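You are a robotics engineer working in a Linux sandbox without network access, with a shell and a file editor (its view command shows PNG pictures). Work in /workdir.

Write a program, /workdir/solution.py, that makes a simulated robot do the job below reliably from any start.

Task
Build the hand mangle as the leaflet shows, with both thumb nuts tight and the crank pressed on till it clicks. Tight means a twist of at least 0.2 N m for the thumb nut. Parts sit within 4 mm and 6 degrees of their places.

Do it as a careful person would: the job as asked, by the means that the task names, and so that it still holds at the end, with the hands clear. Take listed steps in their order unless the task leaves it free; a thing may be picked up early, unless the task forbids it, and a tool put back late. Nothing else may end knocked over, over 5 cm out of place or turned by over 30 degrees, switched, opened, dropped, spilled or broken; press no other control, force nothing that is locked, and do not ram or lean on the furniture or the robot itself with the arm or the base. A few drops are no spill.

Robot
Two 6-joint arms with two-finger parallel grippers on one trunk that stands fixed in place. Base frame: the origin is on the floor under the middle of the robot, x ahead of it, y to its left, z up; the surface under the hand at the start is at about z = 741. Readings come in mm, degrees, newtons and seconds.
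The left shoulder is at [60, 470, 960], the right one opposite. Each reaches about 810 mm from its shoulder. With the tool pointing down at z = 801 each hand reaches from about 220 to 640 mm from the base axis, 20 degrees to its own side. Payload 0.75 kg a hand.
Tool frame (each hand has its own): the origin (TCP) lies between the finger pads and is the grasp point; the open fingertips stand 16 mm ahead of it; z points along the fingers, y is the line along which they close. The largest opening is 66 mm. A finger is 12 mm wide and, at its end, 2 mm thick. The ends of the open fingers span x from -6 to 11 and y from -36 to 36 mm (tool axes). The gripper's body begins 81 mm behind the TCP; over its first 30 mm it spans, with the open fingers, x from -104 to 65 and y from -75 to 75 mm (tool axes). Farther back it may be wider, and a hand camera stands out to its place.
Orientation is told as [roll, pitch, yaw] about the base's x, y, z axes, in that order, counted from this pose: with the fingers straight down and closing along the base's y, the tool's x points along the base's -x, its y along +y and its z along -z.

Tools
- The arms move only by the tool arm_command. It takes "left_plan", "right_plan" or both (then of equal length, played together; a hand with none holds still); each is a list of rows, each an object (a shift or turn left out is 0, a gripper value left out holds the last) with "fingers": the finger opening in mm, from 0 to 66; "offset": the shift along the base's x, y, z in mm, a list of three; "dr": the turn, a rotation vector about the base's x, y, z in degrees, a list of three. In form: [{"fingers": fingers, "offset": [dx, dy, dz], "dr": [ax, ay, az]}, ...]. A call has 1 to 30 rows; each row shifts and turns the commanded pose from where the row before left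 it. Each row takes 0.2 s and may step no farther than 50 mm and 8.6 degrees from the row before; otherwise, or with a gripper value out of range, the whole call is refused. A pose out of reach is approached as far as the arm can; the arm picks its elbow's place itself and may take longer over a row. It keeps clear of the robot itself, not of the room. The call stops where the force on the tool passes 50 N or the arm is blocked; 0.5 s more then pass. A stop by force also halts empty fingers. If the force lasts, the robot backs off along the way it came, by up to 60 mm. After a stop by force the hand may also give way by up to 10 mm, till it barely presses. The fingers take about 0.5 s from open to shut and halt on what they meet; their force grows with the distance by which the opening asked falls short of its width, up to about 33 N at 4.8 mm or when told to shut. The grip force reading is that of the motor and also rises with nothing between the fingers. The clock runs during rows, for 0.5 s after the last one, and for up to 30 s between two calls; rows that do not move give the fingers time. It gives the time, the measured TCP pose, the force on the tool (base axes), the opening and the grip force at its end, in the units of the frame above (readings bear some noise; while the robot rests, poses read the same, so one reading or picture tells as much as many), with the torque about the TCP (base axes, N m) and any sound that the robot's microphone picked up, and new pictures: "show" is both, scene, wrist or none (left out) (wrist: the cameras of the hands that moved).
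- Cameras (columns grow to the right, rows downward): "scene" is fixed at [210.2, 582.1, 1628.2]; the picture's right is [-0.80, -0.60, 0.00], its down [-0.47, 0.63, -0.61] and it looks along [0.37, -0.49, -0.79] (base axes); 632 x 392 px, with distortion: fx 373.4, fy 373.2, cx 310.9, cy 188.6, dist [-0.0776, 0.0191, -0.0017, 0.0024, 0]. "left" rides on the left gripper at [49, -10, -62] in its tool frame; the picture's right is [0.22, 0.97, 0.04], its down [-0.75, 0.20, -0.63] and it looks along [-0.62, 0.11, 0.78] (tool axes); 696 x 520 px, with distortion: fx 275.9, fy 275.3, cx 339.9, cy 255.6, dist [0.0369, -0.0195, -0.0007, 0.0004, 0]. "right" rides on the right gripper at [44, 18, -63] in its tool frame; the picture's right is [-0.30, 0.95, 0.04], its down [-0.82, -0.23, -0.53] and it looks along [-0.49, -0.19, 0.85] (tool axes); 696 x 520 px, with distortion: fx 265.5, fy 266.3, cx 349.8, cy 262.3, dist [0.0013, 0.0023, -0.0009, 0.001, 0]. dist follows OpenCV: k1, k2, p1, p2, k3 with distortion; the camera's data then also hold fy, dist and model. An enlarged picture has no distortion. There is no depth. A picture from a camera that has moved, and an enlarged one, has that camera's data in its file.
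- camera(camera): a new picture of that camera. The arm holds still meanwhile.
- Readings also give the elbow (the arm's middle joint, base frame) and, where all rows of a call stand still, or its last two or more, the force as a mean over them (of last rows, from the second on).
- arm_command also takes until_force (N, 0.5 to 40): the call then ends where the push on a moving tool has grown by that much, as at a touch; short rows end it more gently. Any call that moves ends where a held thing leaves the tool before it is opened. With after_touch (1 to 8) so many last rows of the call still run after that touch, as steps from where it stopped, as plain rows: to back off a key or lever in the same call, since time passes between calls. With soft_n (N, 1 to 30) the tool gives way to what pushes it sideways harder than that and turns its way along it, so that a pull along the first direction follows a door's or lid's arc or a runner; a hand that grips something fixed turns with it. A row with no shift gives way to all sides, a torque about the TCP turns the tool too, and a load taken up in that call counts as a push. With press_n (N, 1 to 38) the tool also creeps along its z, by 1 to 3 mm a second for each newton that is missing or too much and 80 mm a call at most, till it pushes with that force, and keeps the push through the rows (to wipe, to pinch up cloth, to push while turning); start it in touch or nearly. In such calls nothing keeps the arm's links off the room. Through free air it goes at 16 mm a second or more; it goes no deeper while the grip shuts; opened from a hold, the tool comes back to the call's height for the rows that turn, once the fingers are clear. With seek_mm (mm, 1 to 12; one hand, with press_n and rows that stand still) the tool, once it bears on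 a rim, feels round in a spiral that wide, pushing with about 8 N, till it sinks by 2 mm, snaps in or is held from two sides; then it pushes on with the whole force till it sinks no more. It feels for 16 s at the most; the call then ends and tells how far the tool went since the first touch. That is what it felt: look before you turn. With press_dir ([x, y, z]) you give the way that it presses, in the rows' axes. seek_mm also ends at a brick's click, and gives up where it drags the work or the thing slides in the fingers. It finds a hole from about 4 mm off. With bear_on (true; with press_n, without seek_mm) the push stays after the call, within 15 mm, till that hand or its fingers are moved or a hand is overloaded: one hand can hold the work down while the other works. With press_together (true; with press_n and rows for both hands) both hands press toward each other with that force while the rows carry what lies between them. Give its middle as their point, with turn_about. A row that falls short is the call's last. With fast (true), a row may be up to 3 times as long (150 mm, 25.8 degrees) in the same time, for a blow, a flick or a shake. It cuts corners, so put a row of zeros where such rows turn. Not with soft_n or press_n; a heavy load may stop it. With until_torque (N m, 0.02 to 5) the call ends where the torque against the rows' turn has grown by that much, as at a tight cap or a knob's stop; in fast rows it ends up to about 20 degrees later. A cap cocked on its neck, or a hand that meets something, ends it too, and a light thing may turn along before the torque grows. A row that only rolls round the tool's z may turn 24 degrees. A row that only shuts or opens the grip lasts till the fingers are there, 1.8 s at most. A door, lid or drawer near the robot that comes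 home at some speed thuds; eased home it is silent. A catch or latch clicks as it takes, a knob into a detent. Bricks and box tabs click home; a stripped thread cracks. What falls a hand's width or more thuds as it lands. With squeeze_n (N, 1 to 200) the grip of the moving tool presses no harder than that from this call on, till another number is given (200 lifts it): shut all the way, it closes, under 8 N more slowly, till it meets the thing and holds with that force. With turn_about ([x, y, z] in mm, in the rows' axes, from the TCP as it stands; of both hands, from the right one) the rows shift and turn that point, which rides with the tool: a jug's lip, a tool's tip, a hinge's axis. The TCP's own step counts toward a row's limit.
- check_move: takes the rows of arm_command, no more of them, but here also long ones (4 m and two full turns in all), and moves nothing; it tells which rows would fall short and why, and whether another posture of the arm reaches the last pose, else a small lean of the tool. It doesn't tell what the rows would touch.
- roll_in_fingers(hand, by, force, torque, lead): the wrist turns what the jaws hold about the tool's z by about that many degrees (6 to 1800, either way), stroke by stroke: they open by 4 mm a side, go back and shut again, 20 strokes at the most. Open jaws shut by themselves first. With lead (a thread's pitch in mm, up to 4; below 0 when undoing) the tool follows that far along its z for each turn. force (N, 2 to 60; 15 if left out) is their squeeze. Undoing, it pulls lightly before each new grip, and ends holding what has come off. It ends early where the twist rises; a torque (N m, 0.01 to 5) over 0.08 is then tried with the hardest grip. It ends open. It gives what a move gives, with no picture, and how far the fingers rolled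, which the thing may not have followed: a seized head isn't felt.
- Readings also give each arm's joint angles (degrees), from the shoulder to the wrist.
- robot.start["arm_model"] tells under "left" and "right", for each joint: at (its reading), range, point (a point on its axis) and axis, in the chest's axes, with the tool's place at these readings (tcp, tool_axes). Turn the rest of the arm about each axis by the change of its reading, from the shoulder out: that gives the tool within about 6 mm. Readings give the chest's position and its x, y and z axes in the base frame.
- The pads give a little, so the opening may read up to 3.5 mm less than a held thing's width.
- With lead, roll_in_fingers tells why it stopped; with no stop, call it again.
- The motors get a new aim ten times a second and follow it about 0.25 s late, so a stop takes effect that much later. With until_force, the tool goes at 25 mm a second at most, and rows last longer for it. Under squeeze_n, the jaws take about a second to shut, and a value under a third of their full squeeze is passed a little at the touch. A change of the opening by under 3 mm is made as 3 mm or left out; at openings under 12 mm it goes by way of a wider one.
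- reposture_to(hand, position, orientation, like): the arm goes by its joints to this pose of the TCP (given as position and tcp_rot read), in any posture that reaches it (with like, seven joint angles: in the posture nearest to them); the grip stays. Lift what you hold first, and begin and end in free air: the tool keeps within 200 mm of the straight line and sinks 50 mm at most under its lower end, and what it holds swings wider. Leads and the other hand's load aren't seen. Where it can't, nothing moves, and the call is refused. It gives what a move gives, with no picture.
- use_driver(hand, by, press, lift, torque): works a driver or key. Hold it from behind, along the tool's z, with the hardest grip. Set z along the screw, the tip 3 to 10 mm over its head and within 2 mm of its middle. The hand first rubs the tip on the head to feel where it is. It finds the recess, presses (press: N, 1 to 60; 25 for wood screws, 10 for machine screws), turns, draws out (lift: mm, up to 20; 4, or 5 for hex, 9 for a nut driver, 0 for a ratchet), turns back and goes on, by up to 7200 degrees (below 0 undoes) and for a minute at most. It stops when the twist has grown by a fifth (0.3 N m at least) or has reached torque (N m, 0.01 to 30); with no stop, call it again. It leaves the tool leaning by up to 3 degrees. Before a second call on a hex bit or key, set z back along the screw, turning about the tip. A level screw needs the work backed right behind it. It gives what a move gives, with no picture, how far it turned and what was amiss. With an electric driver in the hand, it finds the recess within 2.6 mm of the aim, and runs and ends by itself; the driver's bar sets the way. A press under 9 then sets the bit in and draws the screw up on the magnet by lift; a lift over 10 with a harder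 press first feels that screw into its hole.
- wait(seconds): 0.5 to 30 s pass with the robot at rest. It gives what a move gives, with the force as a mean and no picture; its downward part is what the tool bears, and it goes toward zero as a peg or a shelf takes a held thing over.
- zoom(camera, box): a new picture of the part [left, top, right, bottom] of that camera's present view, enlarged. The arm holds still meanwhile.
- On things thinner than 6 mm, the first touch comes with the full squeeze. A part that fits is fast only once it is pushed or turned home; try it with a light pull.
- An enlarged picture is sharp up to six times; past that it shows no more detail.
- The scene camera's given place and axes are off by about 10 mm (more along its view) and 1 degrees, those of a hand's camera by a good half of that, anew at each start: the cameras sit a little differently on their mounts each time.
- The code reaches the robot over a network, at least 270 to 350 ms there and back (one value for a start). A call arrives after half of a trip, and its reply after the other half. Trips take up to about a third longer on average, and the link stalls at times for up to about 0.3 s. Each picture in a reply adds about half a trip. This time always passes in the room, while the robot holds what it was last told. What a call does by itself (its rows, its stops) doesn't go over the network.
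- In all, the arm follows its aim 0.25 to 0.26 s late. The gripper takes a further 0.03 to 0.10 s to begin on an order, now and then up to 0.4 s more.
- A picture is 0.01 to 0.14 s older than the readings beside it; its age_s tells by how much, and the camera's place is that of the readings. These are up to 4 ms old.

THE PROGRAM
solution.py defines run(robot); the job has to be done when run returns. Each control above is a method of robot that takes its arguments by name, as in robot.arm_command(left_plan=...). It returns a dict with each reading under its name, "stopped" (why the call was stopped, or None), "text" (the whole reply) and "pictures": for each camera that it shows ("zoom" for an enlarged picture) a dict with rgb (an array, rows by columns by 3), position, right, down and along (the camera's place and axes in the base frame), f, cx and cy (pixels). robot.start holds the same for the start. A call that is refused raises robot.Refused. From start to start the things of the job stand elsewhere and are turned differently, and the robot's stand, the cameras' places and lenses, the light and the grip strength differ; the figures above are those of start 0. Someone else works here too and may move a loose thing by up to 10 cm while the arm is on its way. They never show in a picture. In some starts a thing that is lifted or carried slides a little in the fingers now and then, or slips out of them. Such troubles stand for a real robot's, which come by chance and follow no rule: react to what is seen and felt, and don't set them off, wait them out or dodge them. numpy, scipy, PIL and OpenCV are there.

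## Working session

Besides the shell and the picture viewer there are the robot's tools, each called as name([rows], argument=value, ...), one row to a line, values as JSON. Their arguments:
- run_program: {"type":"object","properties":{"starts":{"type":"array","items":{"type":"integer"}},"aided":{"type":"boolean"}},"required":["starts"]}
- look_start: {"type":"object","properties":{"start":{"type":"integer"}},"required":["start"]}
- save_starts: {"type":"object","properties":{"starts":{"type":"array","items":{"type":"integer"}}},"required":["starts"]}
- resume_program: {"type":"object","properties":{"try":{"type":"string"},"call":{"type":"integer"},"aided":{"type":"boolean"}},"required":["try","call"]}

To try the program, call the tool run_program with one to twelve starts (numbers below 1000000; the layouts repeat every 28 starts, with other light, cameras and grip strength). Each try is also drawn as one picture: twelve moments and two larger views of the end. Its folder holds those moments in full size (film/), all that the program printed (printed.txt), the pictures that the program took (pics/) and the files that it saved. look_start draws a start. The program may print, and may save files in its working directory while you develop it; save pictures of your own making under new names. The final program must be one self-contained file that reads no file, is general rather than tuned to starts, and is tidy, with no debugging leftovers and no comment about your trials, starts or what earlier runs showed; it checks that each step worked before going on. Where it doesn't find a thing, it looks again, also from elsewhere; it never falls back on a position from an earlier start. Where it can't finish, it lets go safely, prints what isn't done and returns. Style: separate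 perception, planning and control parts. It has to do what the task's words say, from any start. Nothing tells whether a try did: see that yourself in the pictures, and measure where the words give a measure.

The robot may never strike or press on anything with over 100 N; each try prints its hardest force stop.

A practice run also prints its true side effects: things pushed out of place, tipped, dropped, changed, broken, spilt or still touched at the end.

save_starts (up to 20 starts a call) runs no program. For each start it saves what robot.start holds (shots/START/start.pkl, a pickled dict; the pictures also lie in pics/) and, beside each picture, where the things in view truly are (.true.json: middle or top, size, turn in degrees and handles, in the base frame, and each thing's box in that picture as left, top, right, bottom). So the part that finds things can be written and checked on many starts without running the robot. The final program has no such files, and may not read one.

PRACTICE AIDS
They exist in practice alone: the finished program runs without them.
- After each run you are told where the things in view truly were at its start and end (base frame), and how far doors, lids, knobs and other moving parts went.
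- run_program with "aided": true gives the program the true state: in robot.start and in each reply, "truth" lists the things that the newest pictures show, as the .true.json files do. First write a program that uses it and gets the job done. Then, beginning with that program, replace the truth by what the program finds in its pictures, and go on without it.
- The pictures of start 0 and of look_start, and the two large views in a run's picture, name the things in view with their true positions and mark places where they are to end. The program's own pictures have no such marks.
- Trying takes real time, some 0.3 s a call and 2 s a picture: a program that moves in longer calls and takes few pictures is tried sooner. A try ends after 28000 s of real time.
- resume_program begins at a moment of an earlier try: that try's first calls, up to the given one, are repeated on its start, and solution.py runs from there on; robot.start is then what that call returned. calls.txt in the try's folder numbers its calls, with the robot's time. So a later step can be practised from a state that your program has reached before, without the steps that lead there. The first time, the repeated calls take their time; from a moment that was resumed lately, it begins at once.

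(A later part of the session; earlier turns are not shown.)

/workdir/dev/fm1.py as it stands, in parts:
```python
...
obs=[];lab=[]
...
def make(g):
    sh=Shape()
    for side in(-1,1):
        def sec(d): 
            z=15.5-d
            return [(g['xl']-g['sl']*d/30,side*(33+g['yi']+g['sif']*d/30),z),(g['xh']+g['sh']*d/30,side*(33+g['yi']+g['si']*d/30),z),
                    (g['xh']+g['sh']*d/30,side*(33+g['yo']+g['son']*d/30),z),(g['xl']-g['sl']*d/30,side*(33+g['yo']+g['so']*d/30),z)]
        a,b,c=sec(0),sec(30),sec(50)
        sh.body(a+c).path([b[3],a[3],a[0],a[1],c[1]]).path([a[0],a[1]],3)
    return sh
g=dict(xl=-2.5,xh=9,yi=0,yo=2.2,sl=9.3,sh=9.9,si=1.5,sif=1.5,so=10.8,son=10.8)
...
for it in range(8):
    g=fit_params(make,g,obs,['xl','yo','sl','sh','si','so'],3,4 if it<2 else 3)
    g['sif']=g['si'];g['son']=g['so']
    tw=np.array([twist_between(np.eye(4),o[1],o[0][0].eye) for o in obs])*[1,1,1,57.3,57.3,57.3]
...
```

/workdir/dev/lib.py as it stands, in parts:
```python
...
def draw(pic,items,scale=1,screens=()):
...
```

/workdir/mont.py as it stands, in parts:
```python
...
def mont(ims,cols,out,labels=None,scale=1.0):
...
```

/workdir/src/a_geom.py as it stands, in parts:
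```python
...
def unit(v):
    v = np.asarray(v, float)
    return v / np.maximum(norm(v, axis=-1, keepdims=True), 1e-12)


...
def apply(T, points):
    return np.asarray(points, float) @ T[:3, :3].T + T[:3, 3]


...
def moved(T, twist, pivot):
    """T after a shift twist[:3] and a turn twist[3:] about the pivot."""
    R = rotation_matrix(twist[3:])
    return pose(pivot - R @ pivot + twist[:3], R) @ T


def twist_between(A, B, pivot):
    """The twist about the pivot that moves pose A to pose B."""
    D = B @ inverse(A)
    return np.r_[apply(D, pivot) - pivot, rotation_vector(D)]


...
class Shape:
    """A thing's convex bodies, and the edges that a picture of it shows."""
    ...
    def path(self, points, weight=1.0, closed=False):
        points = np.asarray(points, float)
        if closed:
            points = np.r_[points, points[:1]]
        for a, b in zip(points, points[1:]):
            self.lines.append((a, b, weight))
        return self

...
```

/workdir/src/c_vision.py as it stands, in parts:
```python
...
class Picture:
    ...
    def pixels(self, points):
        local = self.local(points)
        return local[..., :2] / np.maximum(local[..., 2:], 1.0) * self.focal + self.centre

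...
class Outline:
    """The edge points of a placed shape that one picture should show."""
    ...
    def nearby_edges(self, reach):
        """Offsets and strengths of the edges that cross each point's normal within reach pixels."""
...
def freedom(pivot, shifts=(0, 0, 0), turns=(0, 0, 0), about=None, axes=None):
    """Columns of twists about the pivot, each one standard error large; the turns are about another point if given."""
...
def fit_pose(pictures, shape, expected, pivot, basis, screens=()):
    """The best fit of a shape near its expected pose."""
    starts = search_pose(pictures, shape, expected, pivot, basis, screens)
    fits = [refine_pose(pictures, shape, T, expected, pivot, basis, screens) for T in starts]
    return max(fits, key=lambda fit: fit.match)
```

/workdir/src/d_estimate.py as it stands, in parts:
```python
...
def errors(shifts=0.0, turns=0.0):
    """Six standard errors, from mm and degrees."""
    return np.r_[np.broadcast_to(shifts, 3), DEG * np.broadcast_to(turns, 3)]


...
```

View /workdir/m.png

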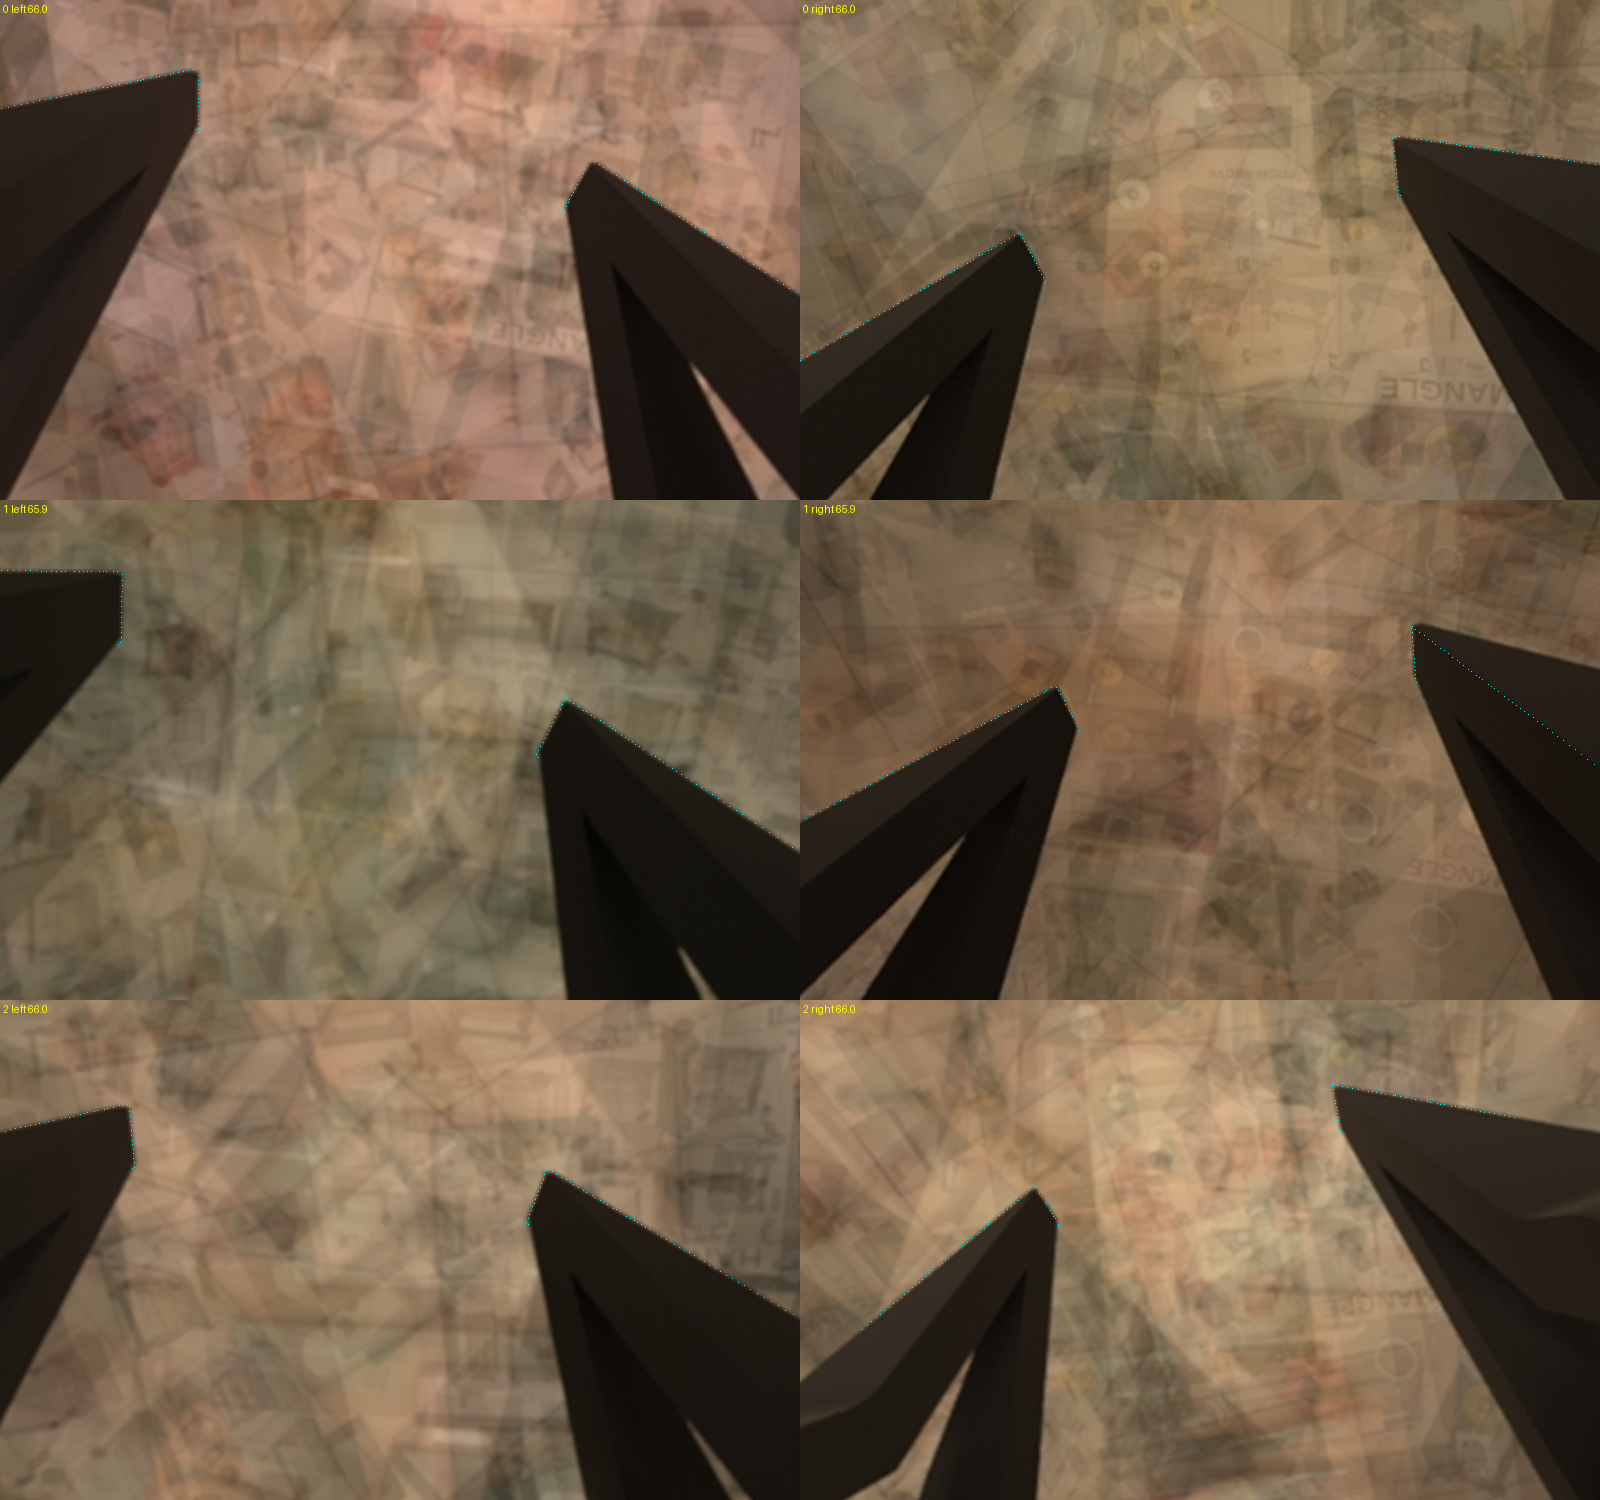

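```bash
cd /workdir/dev && python - <<'E'
s=open('fm1.py').read()
s=s.replace("path([b[3],a[3],a[0],a[1],c[1]])","path([b[2],a[2],a[1],a[0],c[0]])")
s=s.replace("['xl','yo','sl','sh','si','so']","['xl','yo','sl','sh','sif','son']").replace("g['sif']=g['si'];g['son']=g['so']","g['si']=g['sif'];g['so']=g['son']")
open('fm1.py','w').write(s)
E
python fm1.py
```

```text
{'xl': (-3.16, 0.11), 'yo': (1.27, 0.67), 'sl': (6.58, 0.63), 'sh': (11.54, 0.32), 'sif': (1.11, 0.29), 'son': (12.22, 1.12)}
[ 0.03 -1.69  1.92  0.23  0.65 -0.01] [3.51 4.31 5.7  1.16 0.57 0.54]
{'xl': (-3.5, 0.12), 'yo': (-0.15, 0.75), 'sl': (6.66, 0.62), 'sh': (11.39, 0.32), 'sif': (1.17, 0.29), 'son': (13.42, 1.16)}
[-0.42 -1.61  1.54  0.25  1.21  0.02] [3.49 4.47 5.72 1.31 0.58 0.67]
{'xl': (-3.75, 0.98), 'yo': (-0.29, 0.97), 'sl': (6.88, 1.14), 'sh': (11.12, 0.69), 'sif': (1.26, 0.56), 'son': (14.4, 1.47)}
[-0.06 -1.76  1.4   0.24  1.1  -0.08] [3.46 4.52 5.92 1.26 0.61 0.68]
{'xl': (-3.8, 0.12), 'yo': (-0.6, 0.8), 'sl': (7.77, 0.65), 'sh': (11.05, 0.32), 'sif': (1.7, 0.3), 'son': (15.25, 1.24)}
[ 0.12 -1.57  1.54  0.25  1.06  0.08] [3.56 4.31 5.68 1.17 0.53 0.71]
{'xl': (-3.91, 0.99), 'yo': (-0.74, 1.0), 'sl': (8.28, 1.22), 'sh': (11.07, 0.7), 'sif': (2.0, 0.62), 'son': (15.7, 1.58)}
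[ 0.07 -1.71  1.37  0.18  1.15  0.03] [3.61 3.9  5.7  0.94 0.55 0.89]
{'xl': (-4.33, 0.98), 'yo': (-0.14, 1.07), 'sl': (8.64, 1.13), 'sh': (11.09, 0.69), 'sif': (2.22, 0.55), 'son': (16.02, 1.47)}
[ 0.2  -1.91  0.55  0.12  1.27 -0.05] [3.68 3.57 5.74 0.71 0.44 0.9 ]
{'xl': (-3.8, 0.12), 'yo': (0.67, 0.85), 'sl': (9.03, 0.63), 'sh': (11.37, 0.31), 'sif': (2.32, 0.3), 'son': (15.78, 1.25)}
[ 0.28 -1.95  1.28  0.09  1.07 -0.06] [3.75 3.84 5.55 0.76 0.38 0.7 ]
{'xl': (-3.65, 0.12), 'yo': (0.97, 0.89), 'sl': (9.52, 0.64), 'sh': (11.54, 0.31), 'sif': (2.6, 0.3), 'son': (16.54, 1.27)}
[ 0.1  -2.01  1.16  0.06  1.09 -0.06] [3.81 3.74 5.5  0.6  0.36 0.68]
0 left 66.0 [-2.49 -0.6   2.57 -0.18  1.34  0.27] 0.68 [ 49.37 -10.7  -60.65] [-1.2  -0.62  3.63 -0.18  0.84  0.21]
0 right 66.0 [-4.19  2.17 -0.34  0.42  1.32  0.5 ] 0.7 [ 43.43  18.1  -63.63] [-2.59  1.21  0.4   0.16  0.72  0.23]
1 left 65.9 [  6.28 -10.86  -5.39   1.07   1.39  -0.01] 0.7 [ 49.82  -9.98 -63.15] [  7.77 -12.2   -4.11   0.93   0.92  -0.16]
1 right 65.9 [-2.45 -4.79  0.81  0.67  0.79  0.84] 0.69 [ 48.67  10.61 -64.42] [-1.39 -6.45  1.14  0.28  0.37  0.36]
2 left 66.0 [-4.24 -3.64  2.66  0.46  0.62  0.22] 0.68 [ 48.2   -5.89 -60.98] [-3.66 -4.39  3.2   0.37  0.39  0.08]
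2 right 66.0 [-7.87  4.22  8.23 -0.25  0.53 -0.09] 0.71 [ 52.75  20.58 -67.76] [-7.37  4.59  8.77 -0.3   0.25 -0.1 ]
3 left 66.0 [-3.51 -6.08 -1.28 -0.56  1.61 -0.59] 0.72 [ 43.55 -17.56 -62.54] [-1.57 -4.75 -0.39 -0.09  0.84  0.05]
3 right 66.0 [ 0.13 -4.2   4.78  0.92  1.1   0.01] 0.7 [ 49.2   17.17 -66.45] [ 1.39 -5.44  5.2   0.65  0.6  -0.24]
5 left 66.0 [ 3.   -0.86  5.16  0.06  1.44 -0.22] 0.69 [ 49.34  -7.45 -64.7 ] [ 4.57 -0.74  6.3   0.13  0.87 -0.17]
5 right 66.0 [ 2.54  3.33  2.28  0.43  0.88 -0.62] 0.73 [ 53.06  14.88 -66.93] [ 3.31  3.34  2.93  0.43  0.53 -0.52]
6 left 66.0 [ 6.71 -7.52 -7.41 -0.17  1.37 -0.23] 0.72 [ 50.99 -18.21 -62.33] [ 8.24 -7.04 -6.36  0.04  0.85  0.01]
6 right 66.0 [ 2.43 -2.37 -2.91 -0.05  1.6   0.14] 0.71 [ 52.37  10.71 -62.17] [ 4.07 -2.42 -1.55 -0.02  0.96  0.25]
8 left 65.9 [ 2.24  3.03  7.38 -0.43  1.02 -0.41] 0.72 [ 47.77 -13.67 -62.11] [ 3.47  3.97  7.99 -0.16  0.62 -0.12]
8 right 65.9 [-4.43 -0.2   8.96 -0.14  1.1  -0.49] 0.67 [ 48.37  17.55 -67.64] [-3.51  0.44  9.86 -0.02  0.46 -0.21]
13 left 66.1 [-2.93 -4.4   8.74 -1.32  0.23 -1.74] 0.71 [ 50.03 -18.81 -60.87] [-1.6  -0.94  8.16 -0.2   0.32 -0.06]
13 right 66.1 [ 3.52 -0.26  1.3   0.5   1.4   0.89] 0.71 [ 54.78  11.11 -66.34] [ 5.31 -1.87  2.35  0.09  0.74  0.35]
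15 left 66.0 [ 0.67 -4.32 -2.43 -0.64  0.95 -1.07] 0.69 [ 48.16 -19.67 -63.1 ] [ 2.34 -2.44 -1.99 -0.    0.6  -0.17]
15 right 66.0 [ 1.57 -0.13 -5.18  0.88  1.18  1.31] 0.68 [ 43.71  17.1  -62.82] [ 3.48 -2.34 -4.82  0.25  0.73  0.5 ]
18 left 65.9 [ 1.56 -2.93  6.16 -0.63  0.75  0.32] 0.73 [ 46.87 -16.6  -66.54] [ 2.36 -2.33  6.53 -0.47  0.55  0.43]
18 right 65.9 [  3.55   0.14 -10.8    0.07   1.18  -0.33] 0.72 [ 47.31  13.19 -62.6 ] [ 4.68  0.34 -9.91  0.12  0.77 -0.18]
```

View /workdir/m.png

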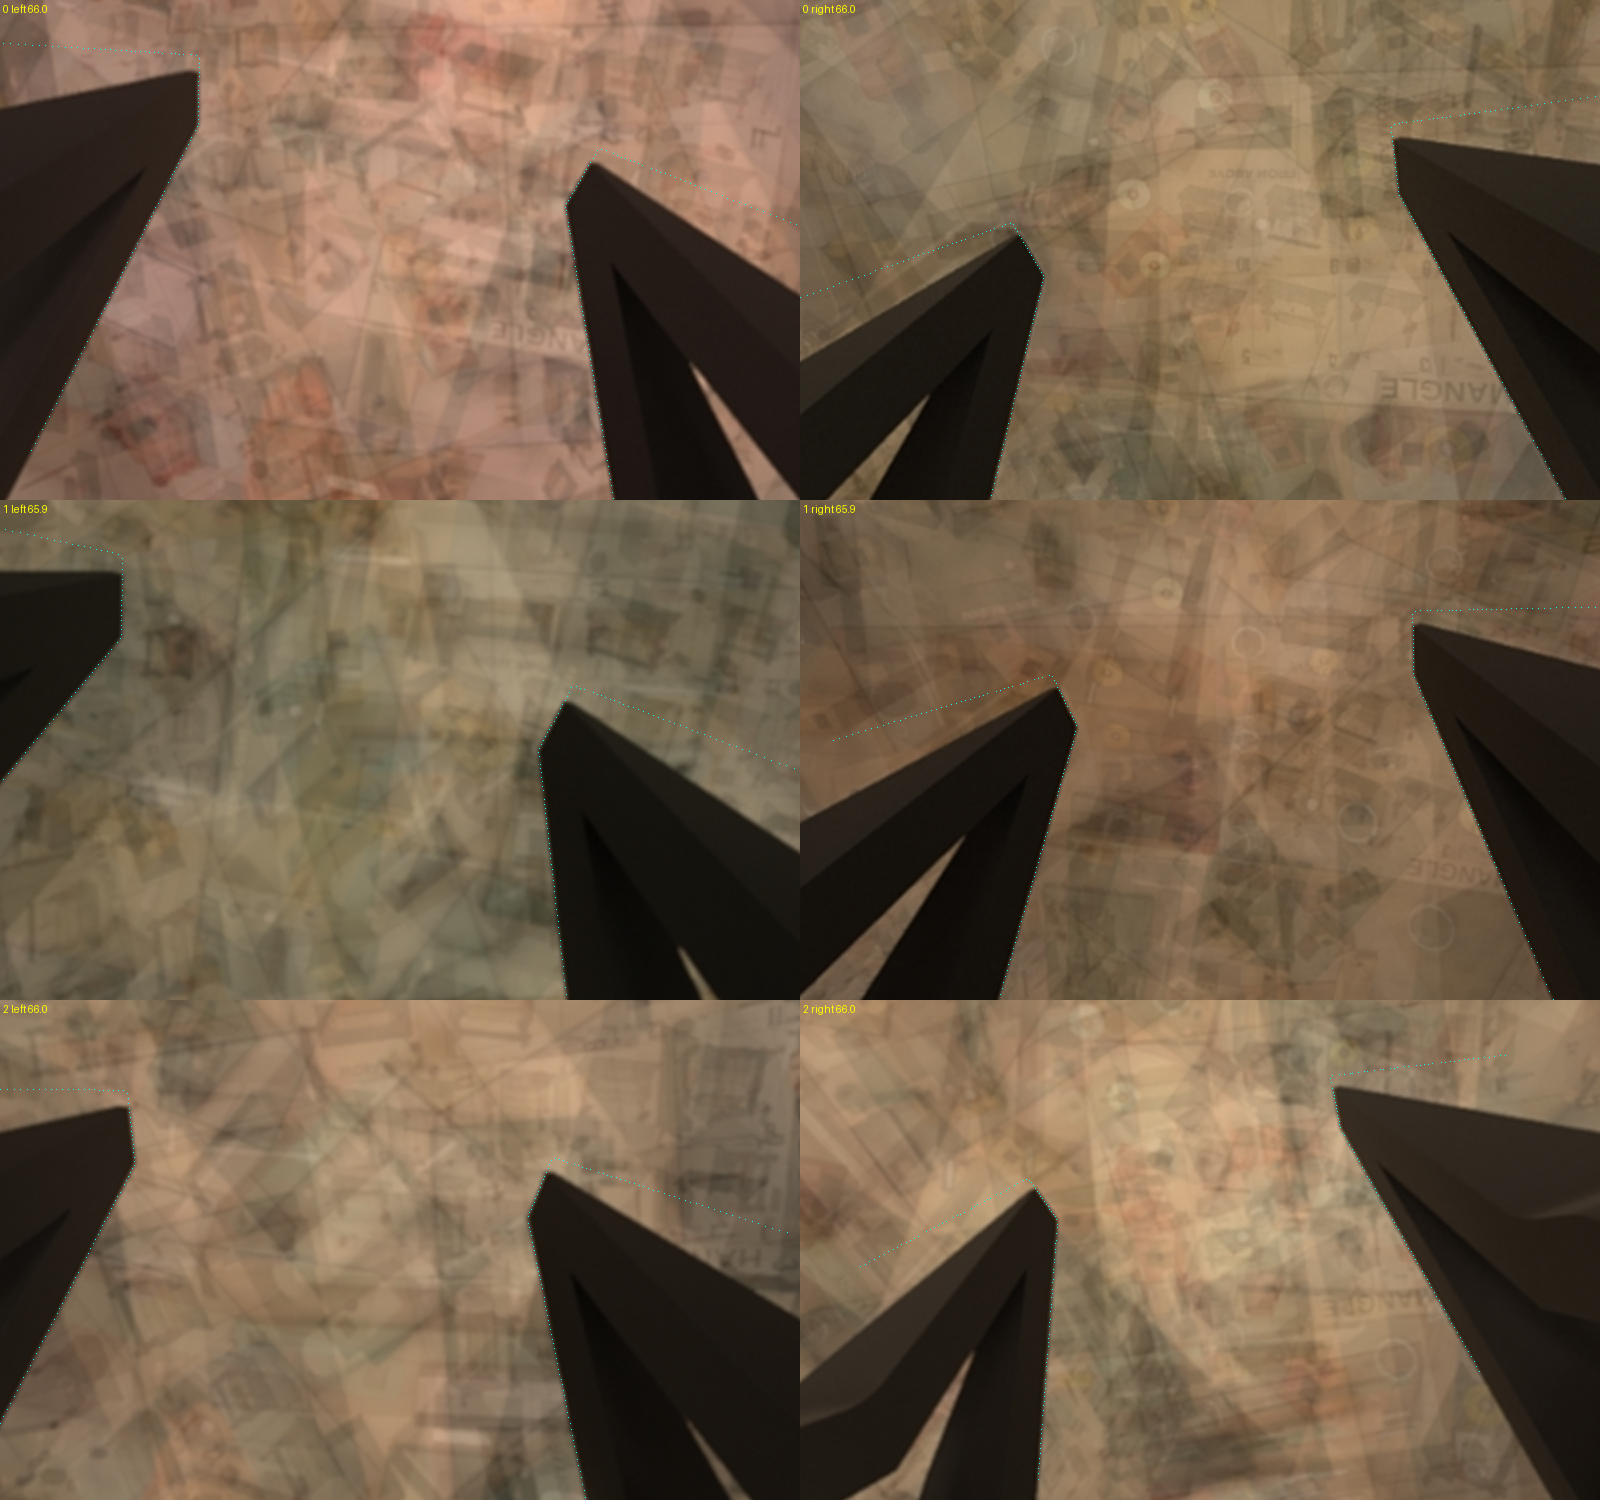

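```bash
cd /workdir/dev && cat > fm2.py <<'E'
exec(open('fm1.py').read().split('def make')[0])
from scipy.optimize import least_squares
# lines: each (a,b) in finger coords
def lines(g,side):
    xl,xh,xo,yo,sl,si,sh,so=g
    L=[((xl,0,15.5),(xh,0,15.5)),((xl,0,15.5),(xl-sl*1.5,si*1.5,15.5-45)),((xo,yo,15.5),(xo+sh*.8,yo+so*.8,15.5-24))]
    return [tuple(np.array([p[0],side*(33+p[1]),p[2]]) for p in l) for l in L]
def make(g):
    sh=Shape()
    for side in(-1,1):
        for (a,b),w in zip(lines(g,side),(3,1,1)): sh.path([a+.06*(b-a),b-.06*(b-a)],w)
    return sh
g=np.array([-2.5,8.6,8.6,0.5,8.3,2,7.5,5.5]);pv=np.array([3.,0,5])
tw=np.zeros((len(obs),6))
for i,o in enumerate(obs): tw[i]=twist_between(np.eye(4),fit_pose(o[0],make(g),np.eye(4),pv,freedom(pv,5,1.5,about=o[0][0].eye)).pose,o[0][0].eye)
S=errors(5,.45)
for it,reach in enumerate((12,8,4,3,3)):
    pts=[]
    for o,t in zip(obs,tw):
        p=o[0][0];T=moved(np.eye(4),t,p.eye);row=[]
        for side in(-1,1):
            for a,b in lines(g,side):
                ol=Outline(p,Shape().path([a+.12*(b-a),b-.12*(b-a)]),T)
                off,st=ol.nearby_edges(reach);k=(np.arange(len(ol)),st.argmax(1))
                row.append((ol.pixels+ol.normals*off[k][:,None])[st[k]>.6])
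        pts.append(row)
    def res(x):
        g=x[:8];out=[]
        for o,t,row in zip(obs,x[8:].reshape(-1,6),pts):
            p=o[0][0];T=moved(np.eye(4),t*S,p.eye)
            for (a,b),u in zip(lines(g,-1)+lines(g,1),row):
                A,B=p.pixels(apply(T,[a,b]));n=unit(B-A)[::-1]*(1,-1);r=(u-A)@n
                out.append(np.sign(r)*np.sqrt(np.log1p(r*r))/.3*np.sqrt(3/max(len(u),1)))
            out.append(t)
        return np.concatenate(out)
    r=least_squares(res,np.r_[g,(tw/S).ravel()],max_nfev=6);g=r.x[:8];tw=r.x[8:].reshape(-1,6)*S
    print(g,r.cost,np.sqrt(np.diag(np.linalg.inv(r.jac.T@r.jac)))[:8])
    d=tw*[1,1,1,57.3,57.3,57.3];print(d.mean(0),d.std(0))
print(d)
mont([draw(o[0][0],[(make(g),moved(np.eye(4),t,o[0][0].eye))],2)[300:800,300:1100] for o,t in zip(obs[:4],tw)],2,'../m.png',lab)
E
time python fm2.py
```

```text
[-2.   -1.83  7.68  2.41 10.68  2.91  6.29 12.39] 52.856678354642064 [   1.13 1274.73    1.14    0.46    0.29    0.15    0.31    0.82]
[-0.   -1.9   1.81  0.07  0.03  0.04] [3.89 3.65 5.41 0.33 0.24 0.25]Traceback (most recent call last):
  File "/workdir/dev/fm2.py", line 37, in <module>
    print(g,r.cost,np.sqrt(np.diag(np.linalg.inv(r.jac.T@r.jac)))[:8])
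                                   ~~~~~~~~~~~~~^^^^^^^^^^^^^^^
    ainv = _umath_linalg.inv(a, signature=signature)
    raise LinAlgError("Singular matrix")
numpy.linalg.LinAlgError: Singular matrix

real	0m22.404s
user	0m22.915s
sys	0m0.957s
```

View /workdir/m.png

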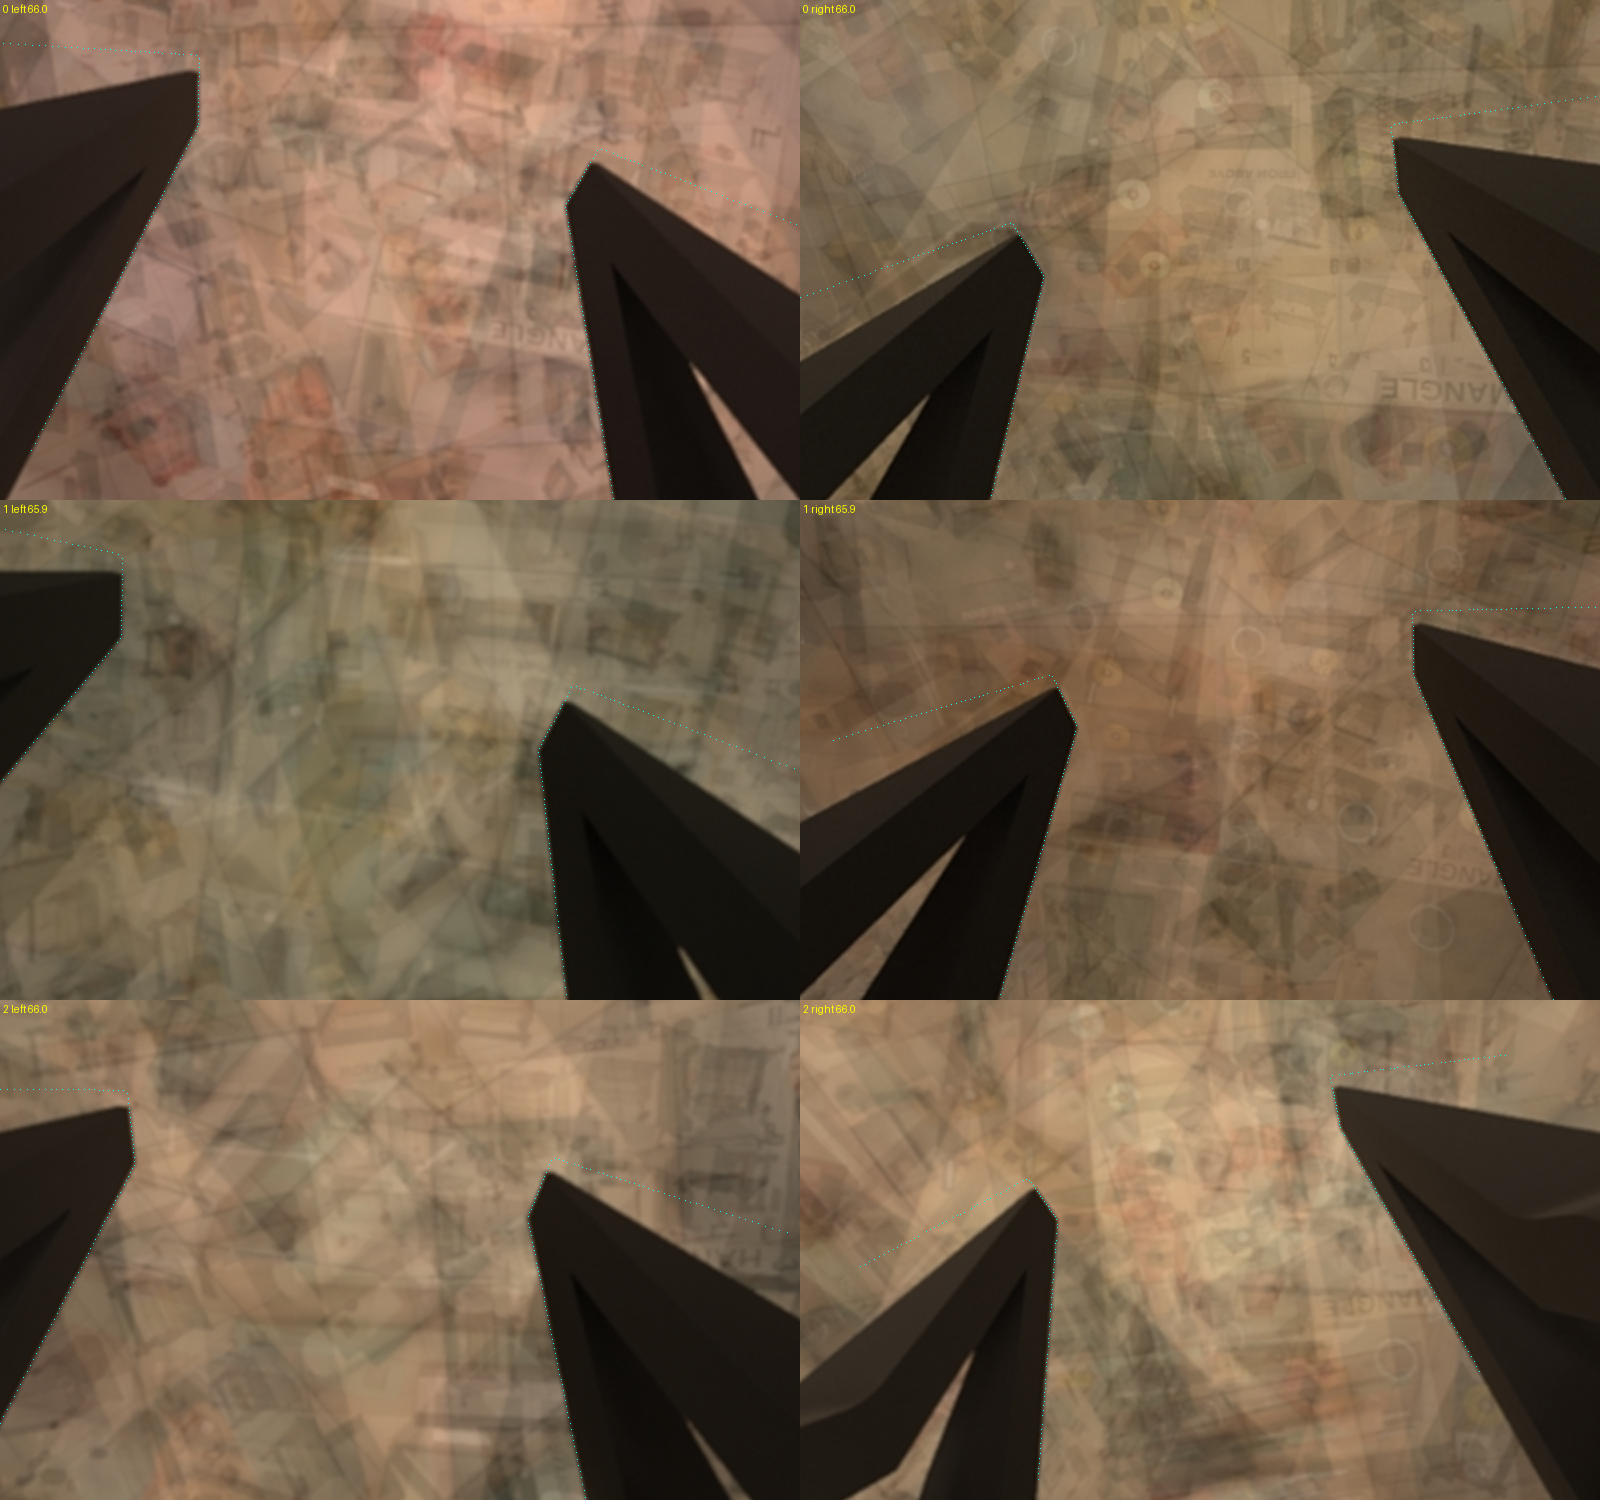

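```bash
cd /workdir/dev && sed -i 's/(xh,0,15.5))/(xo,0,15.5))/; s/        return np.concatenate(out)/        return np.r_[np.concatenate(out),g[1]-8]/' fm2.py && time python fm2.py
```

```text
[-2.    8.    7.68  2.41 10.68  2.91  6.29 12.39] 52.856678491667324 [1.13 1.   1.14 0.46 0.29 0.15 0.31 0.82]
[-0.   -1.9   1.81  0.07  0.03  0.04] [3.89 3.65 5.41 0.33 0.24 0.25]
[-1.97  8.    7.72  2.33 10.72  2.92  6.2  12.58] 49.68785424430232 [1.13 1.   1.14 0.48 0.27 0.14 0.25 0.65]
[-0.   -1.89  1.82  0.07  0.02  0.04] [3.92 3.65 5.39 0.32 0.22 0.25]
[-1.97  8.    7.71  2.33 10.73  2.92  6.2  12.6 ] 49.60945311514335 [1.13 1.   1.14 0.48 0.27 0.14 0.25 0.64]
[-0.   -1.89  1.82  0.07  0.02  0.04] [3.92 3.65 5.39 0.32 0.21 0.25]
[-1.97  8.    7.71  2.34 10.73  2.93  6.2  12.6 ] 49.5455461936235 [1.13 1.   1.14 0.48 0.27 0.14 0.25 0.64]
[-0.   -1.89  1.82  0.07  0.02  0.04] [3.92 3.65 5.39 0.32 0.21 0.25]
[-1.97  8.    7.71  2.33 10.73  2.93  6.2  12.6 ] 49.54822563765566 [1.13 1.   1.14 0.48 0.27 0.14 0.25 0.64]
[-0.   -1.89  1.82  0.07  0.02  0.04] [3.92 3.65 5.39 0.32 0.21 0.25]
[[ -2.78  -0.34   3.49  -0.01   0.14   0.28]
 [ -4.18   1.25   0.32  -0.06   0.19   0.25]
 [  6.21 -11.07  -4.31   0.98   0.11  -0.08]
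 [ -2.58  -6.29   1.25   0.04  -0.18   0.26]
 [ -4.76  -3.65   3.42   0.45  -0.31   0.22]
 [ -8.45   3.71   8.78  -0.52  -0.29  -0.17]
 [ -3.33  -4.97  -0.52  -0.07   0.33  -0.17]
 [ -0.07  -4.98   5.11   0.44  -0.04  -0.09]
 [  2.86  -0.36   6.08   0.28   0.35  -0.05]
 [  2.09   3.38   3.01   0.34  -0.08  -0.44]
 [  6.85  -6.53  -6.53   0.26   0.09   0.13]
 [  2.32  -2.75  -1.87  -0.29   0.36   0.12]
 [  2.14   4.17   8.     0.08   0.06  -0.01]
 [ -4.85   0.14   9.82  -0.18  -0.17  -0.06]
 [ -2.83  -1.17   8.42  -0.06  -0.26  -0.23]
 [  3.62  -2.01   2.06  -0.15   0.35   0.19]
 [  1.    -2.17  -2.09   0.2    0.01  -0.12]
 [  1.99  -1.97  -4.78   0.05  -0.05   0.57]
 [  1.34  -2.27   6.75  -0.27  -0.19   0.46]
 [  3.35   0.03  -9.96  -0.07   0.06  -0.22]]
real	0m27.521s
user	0m29.624s
sys	0m0.851s
```

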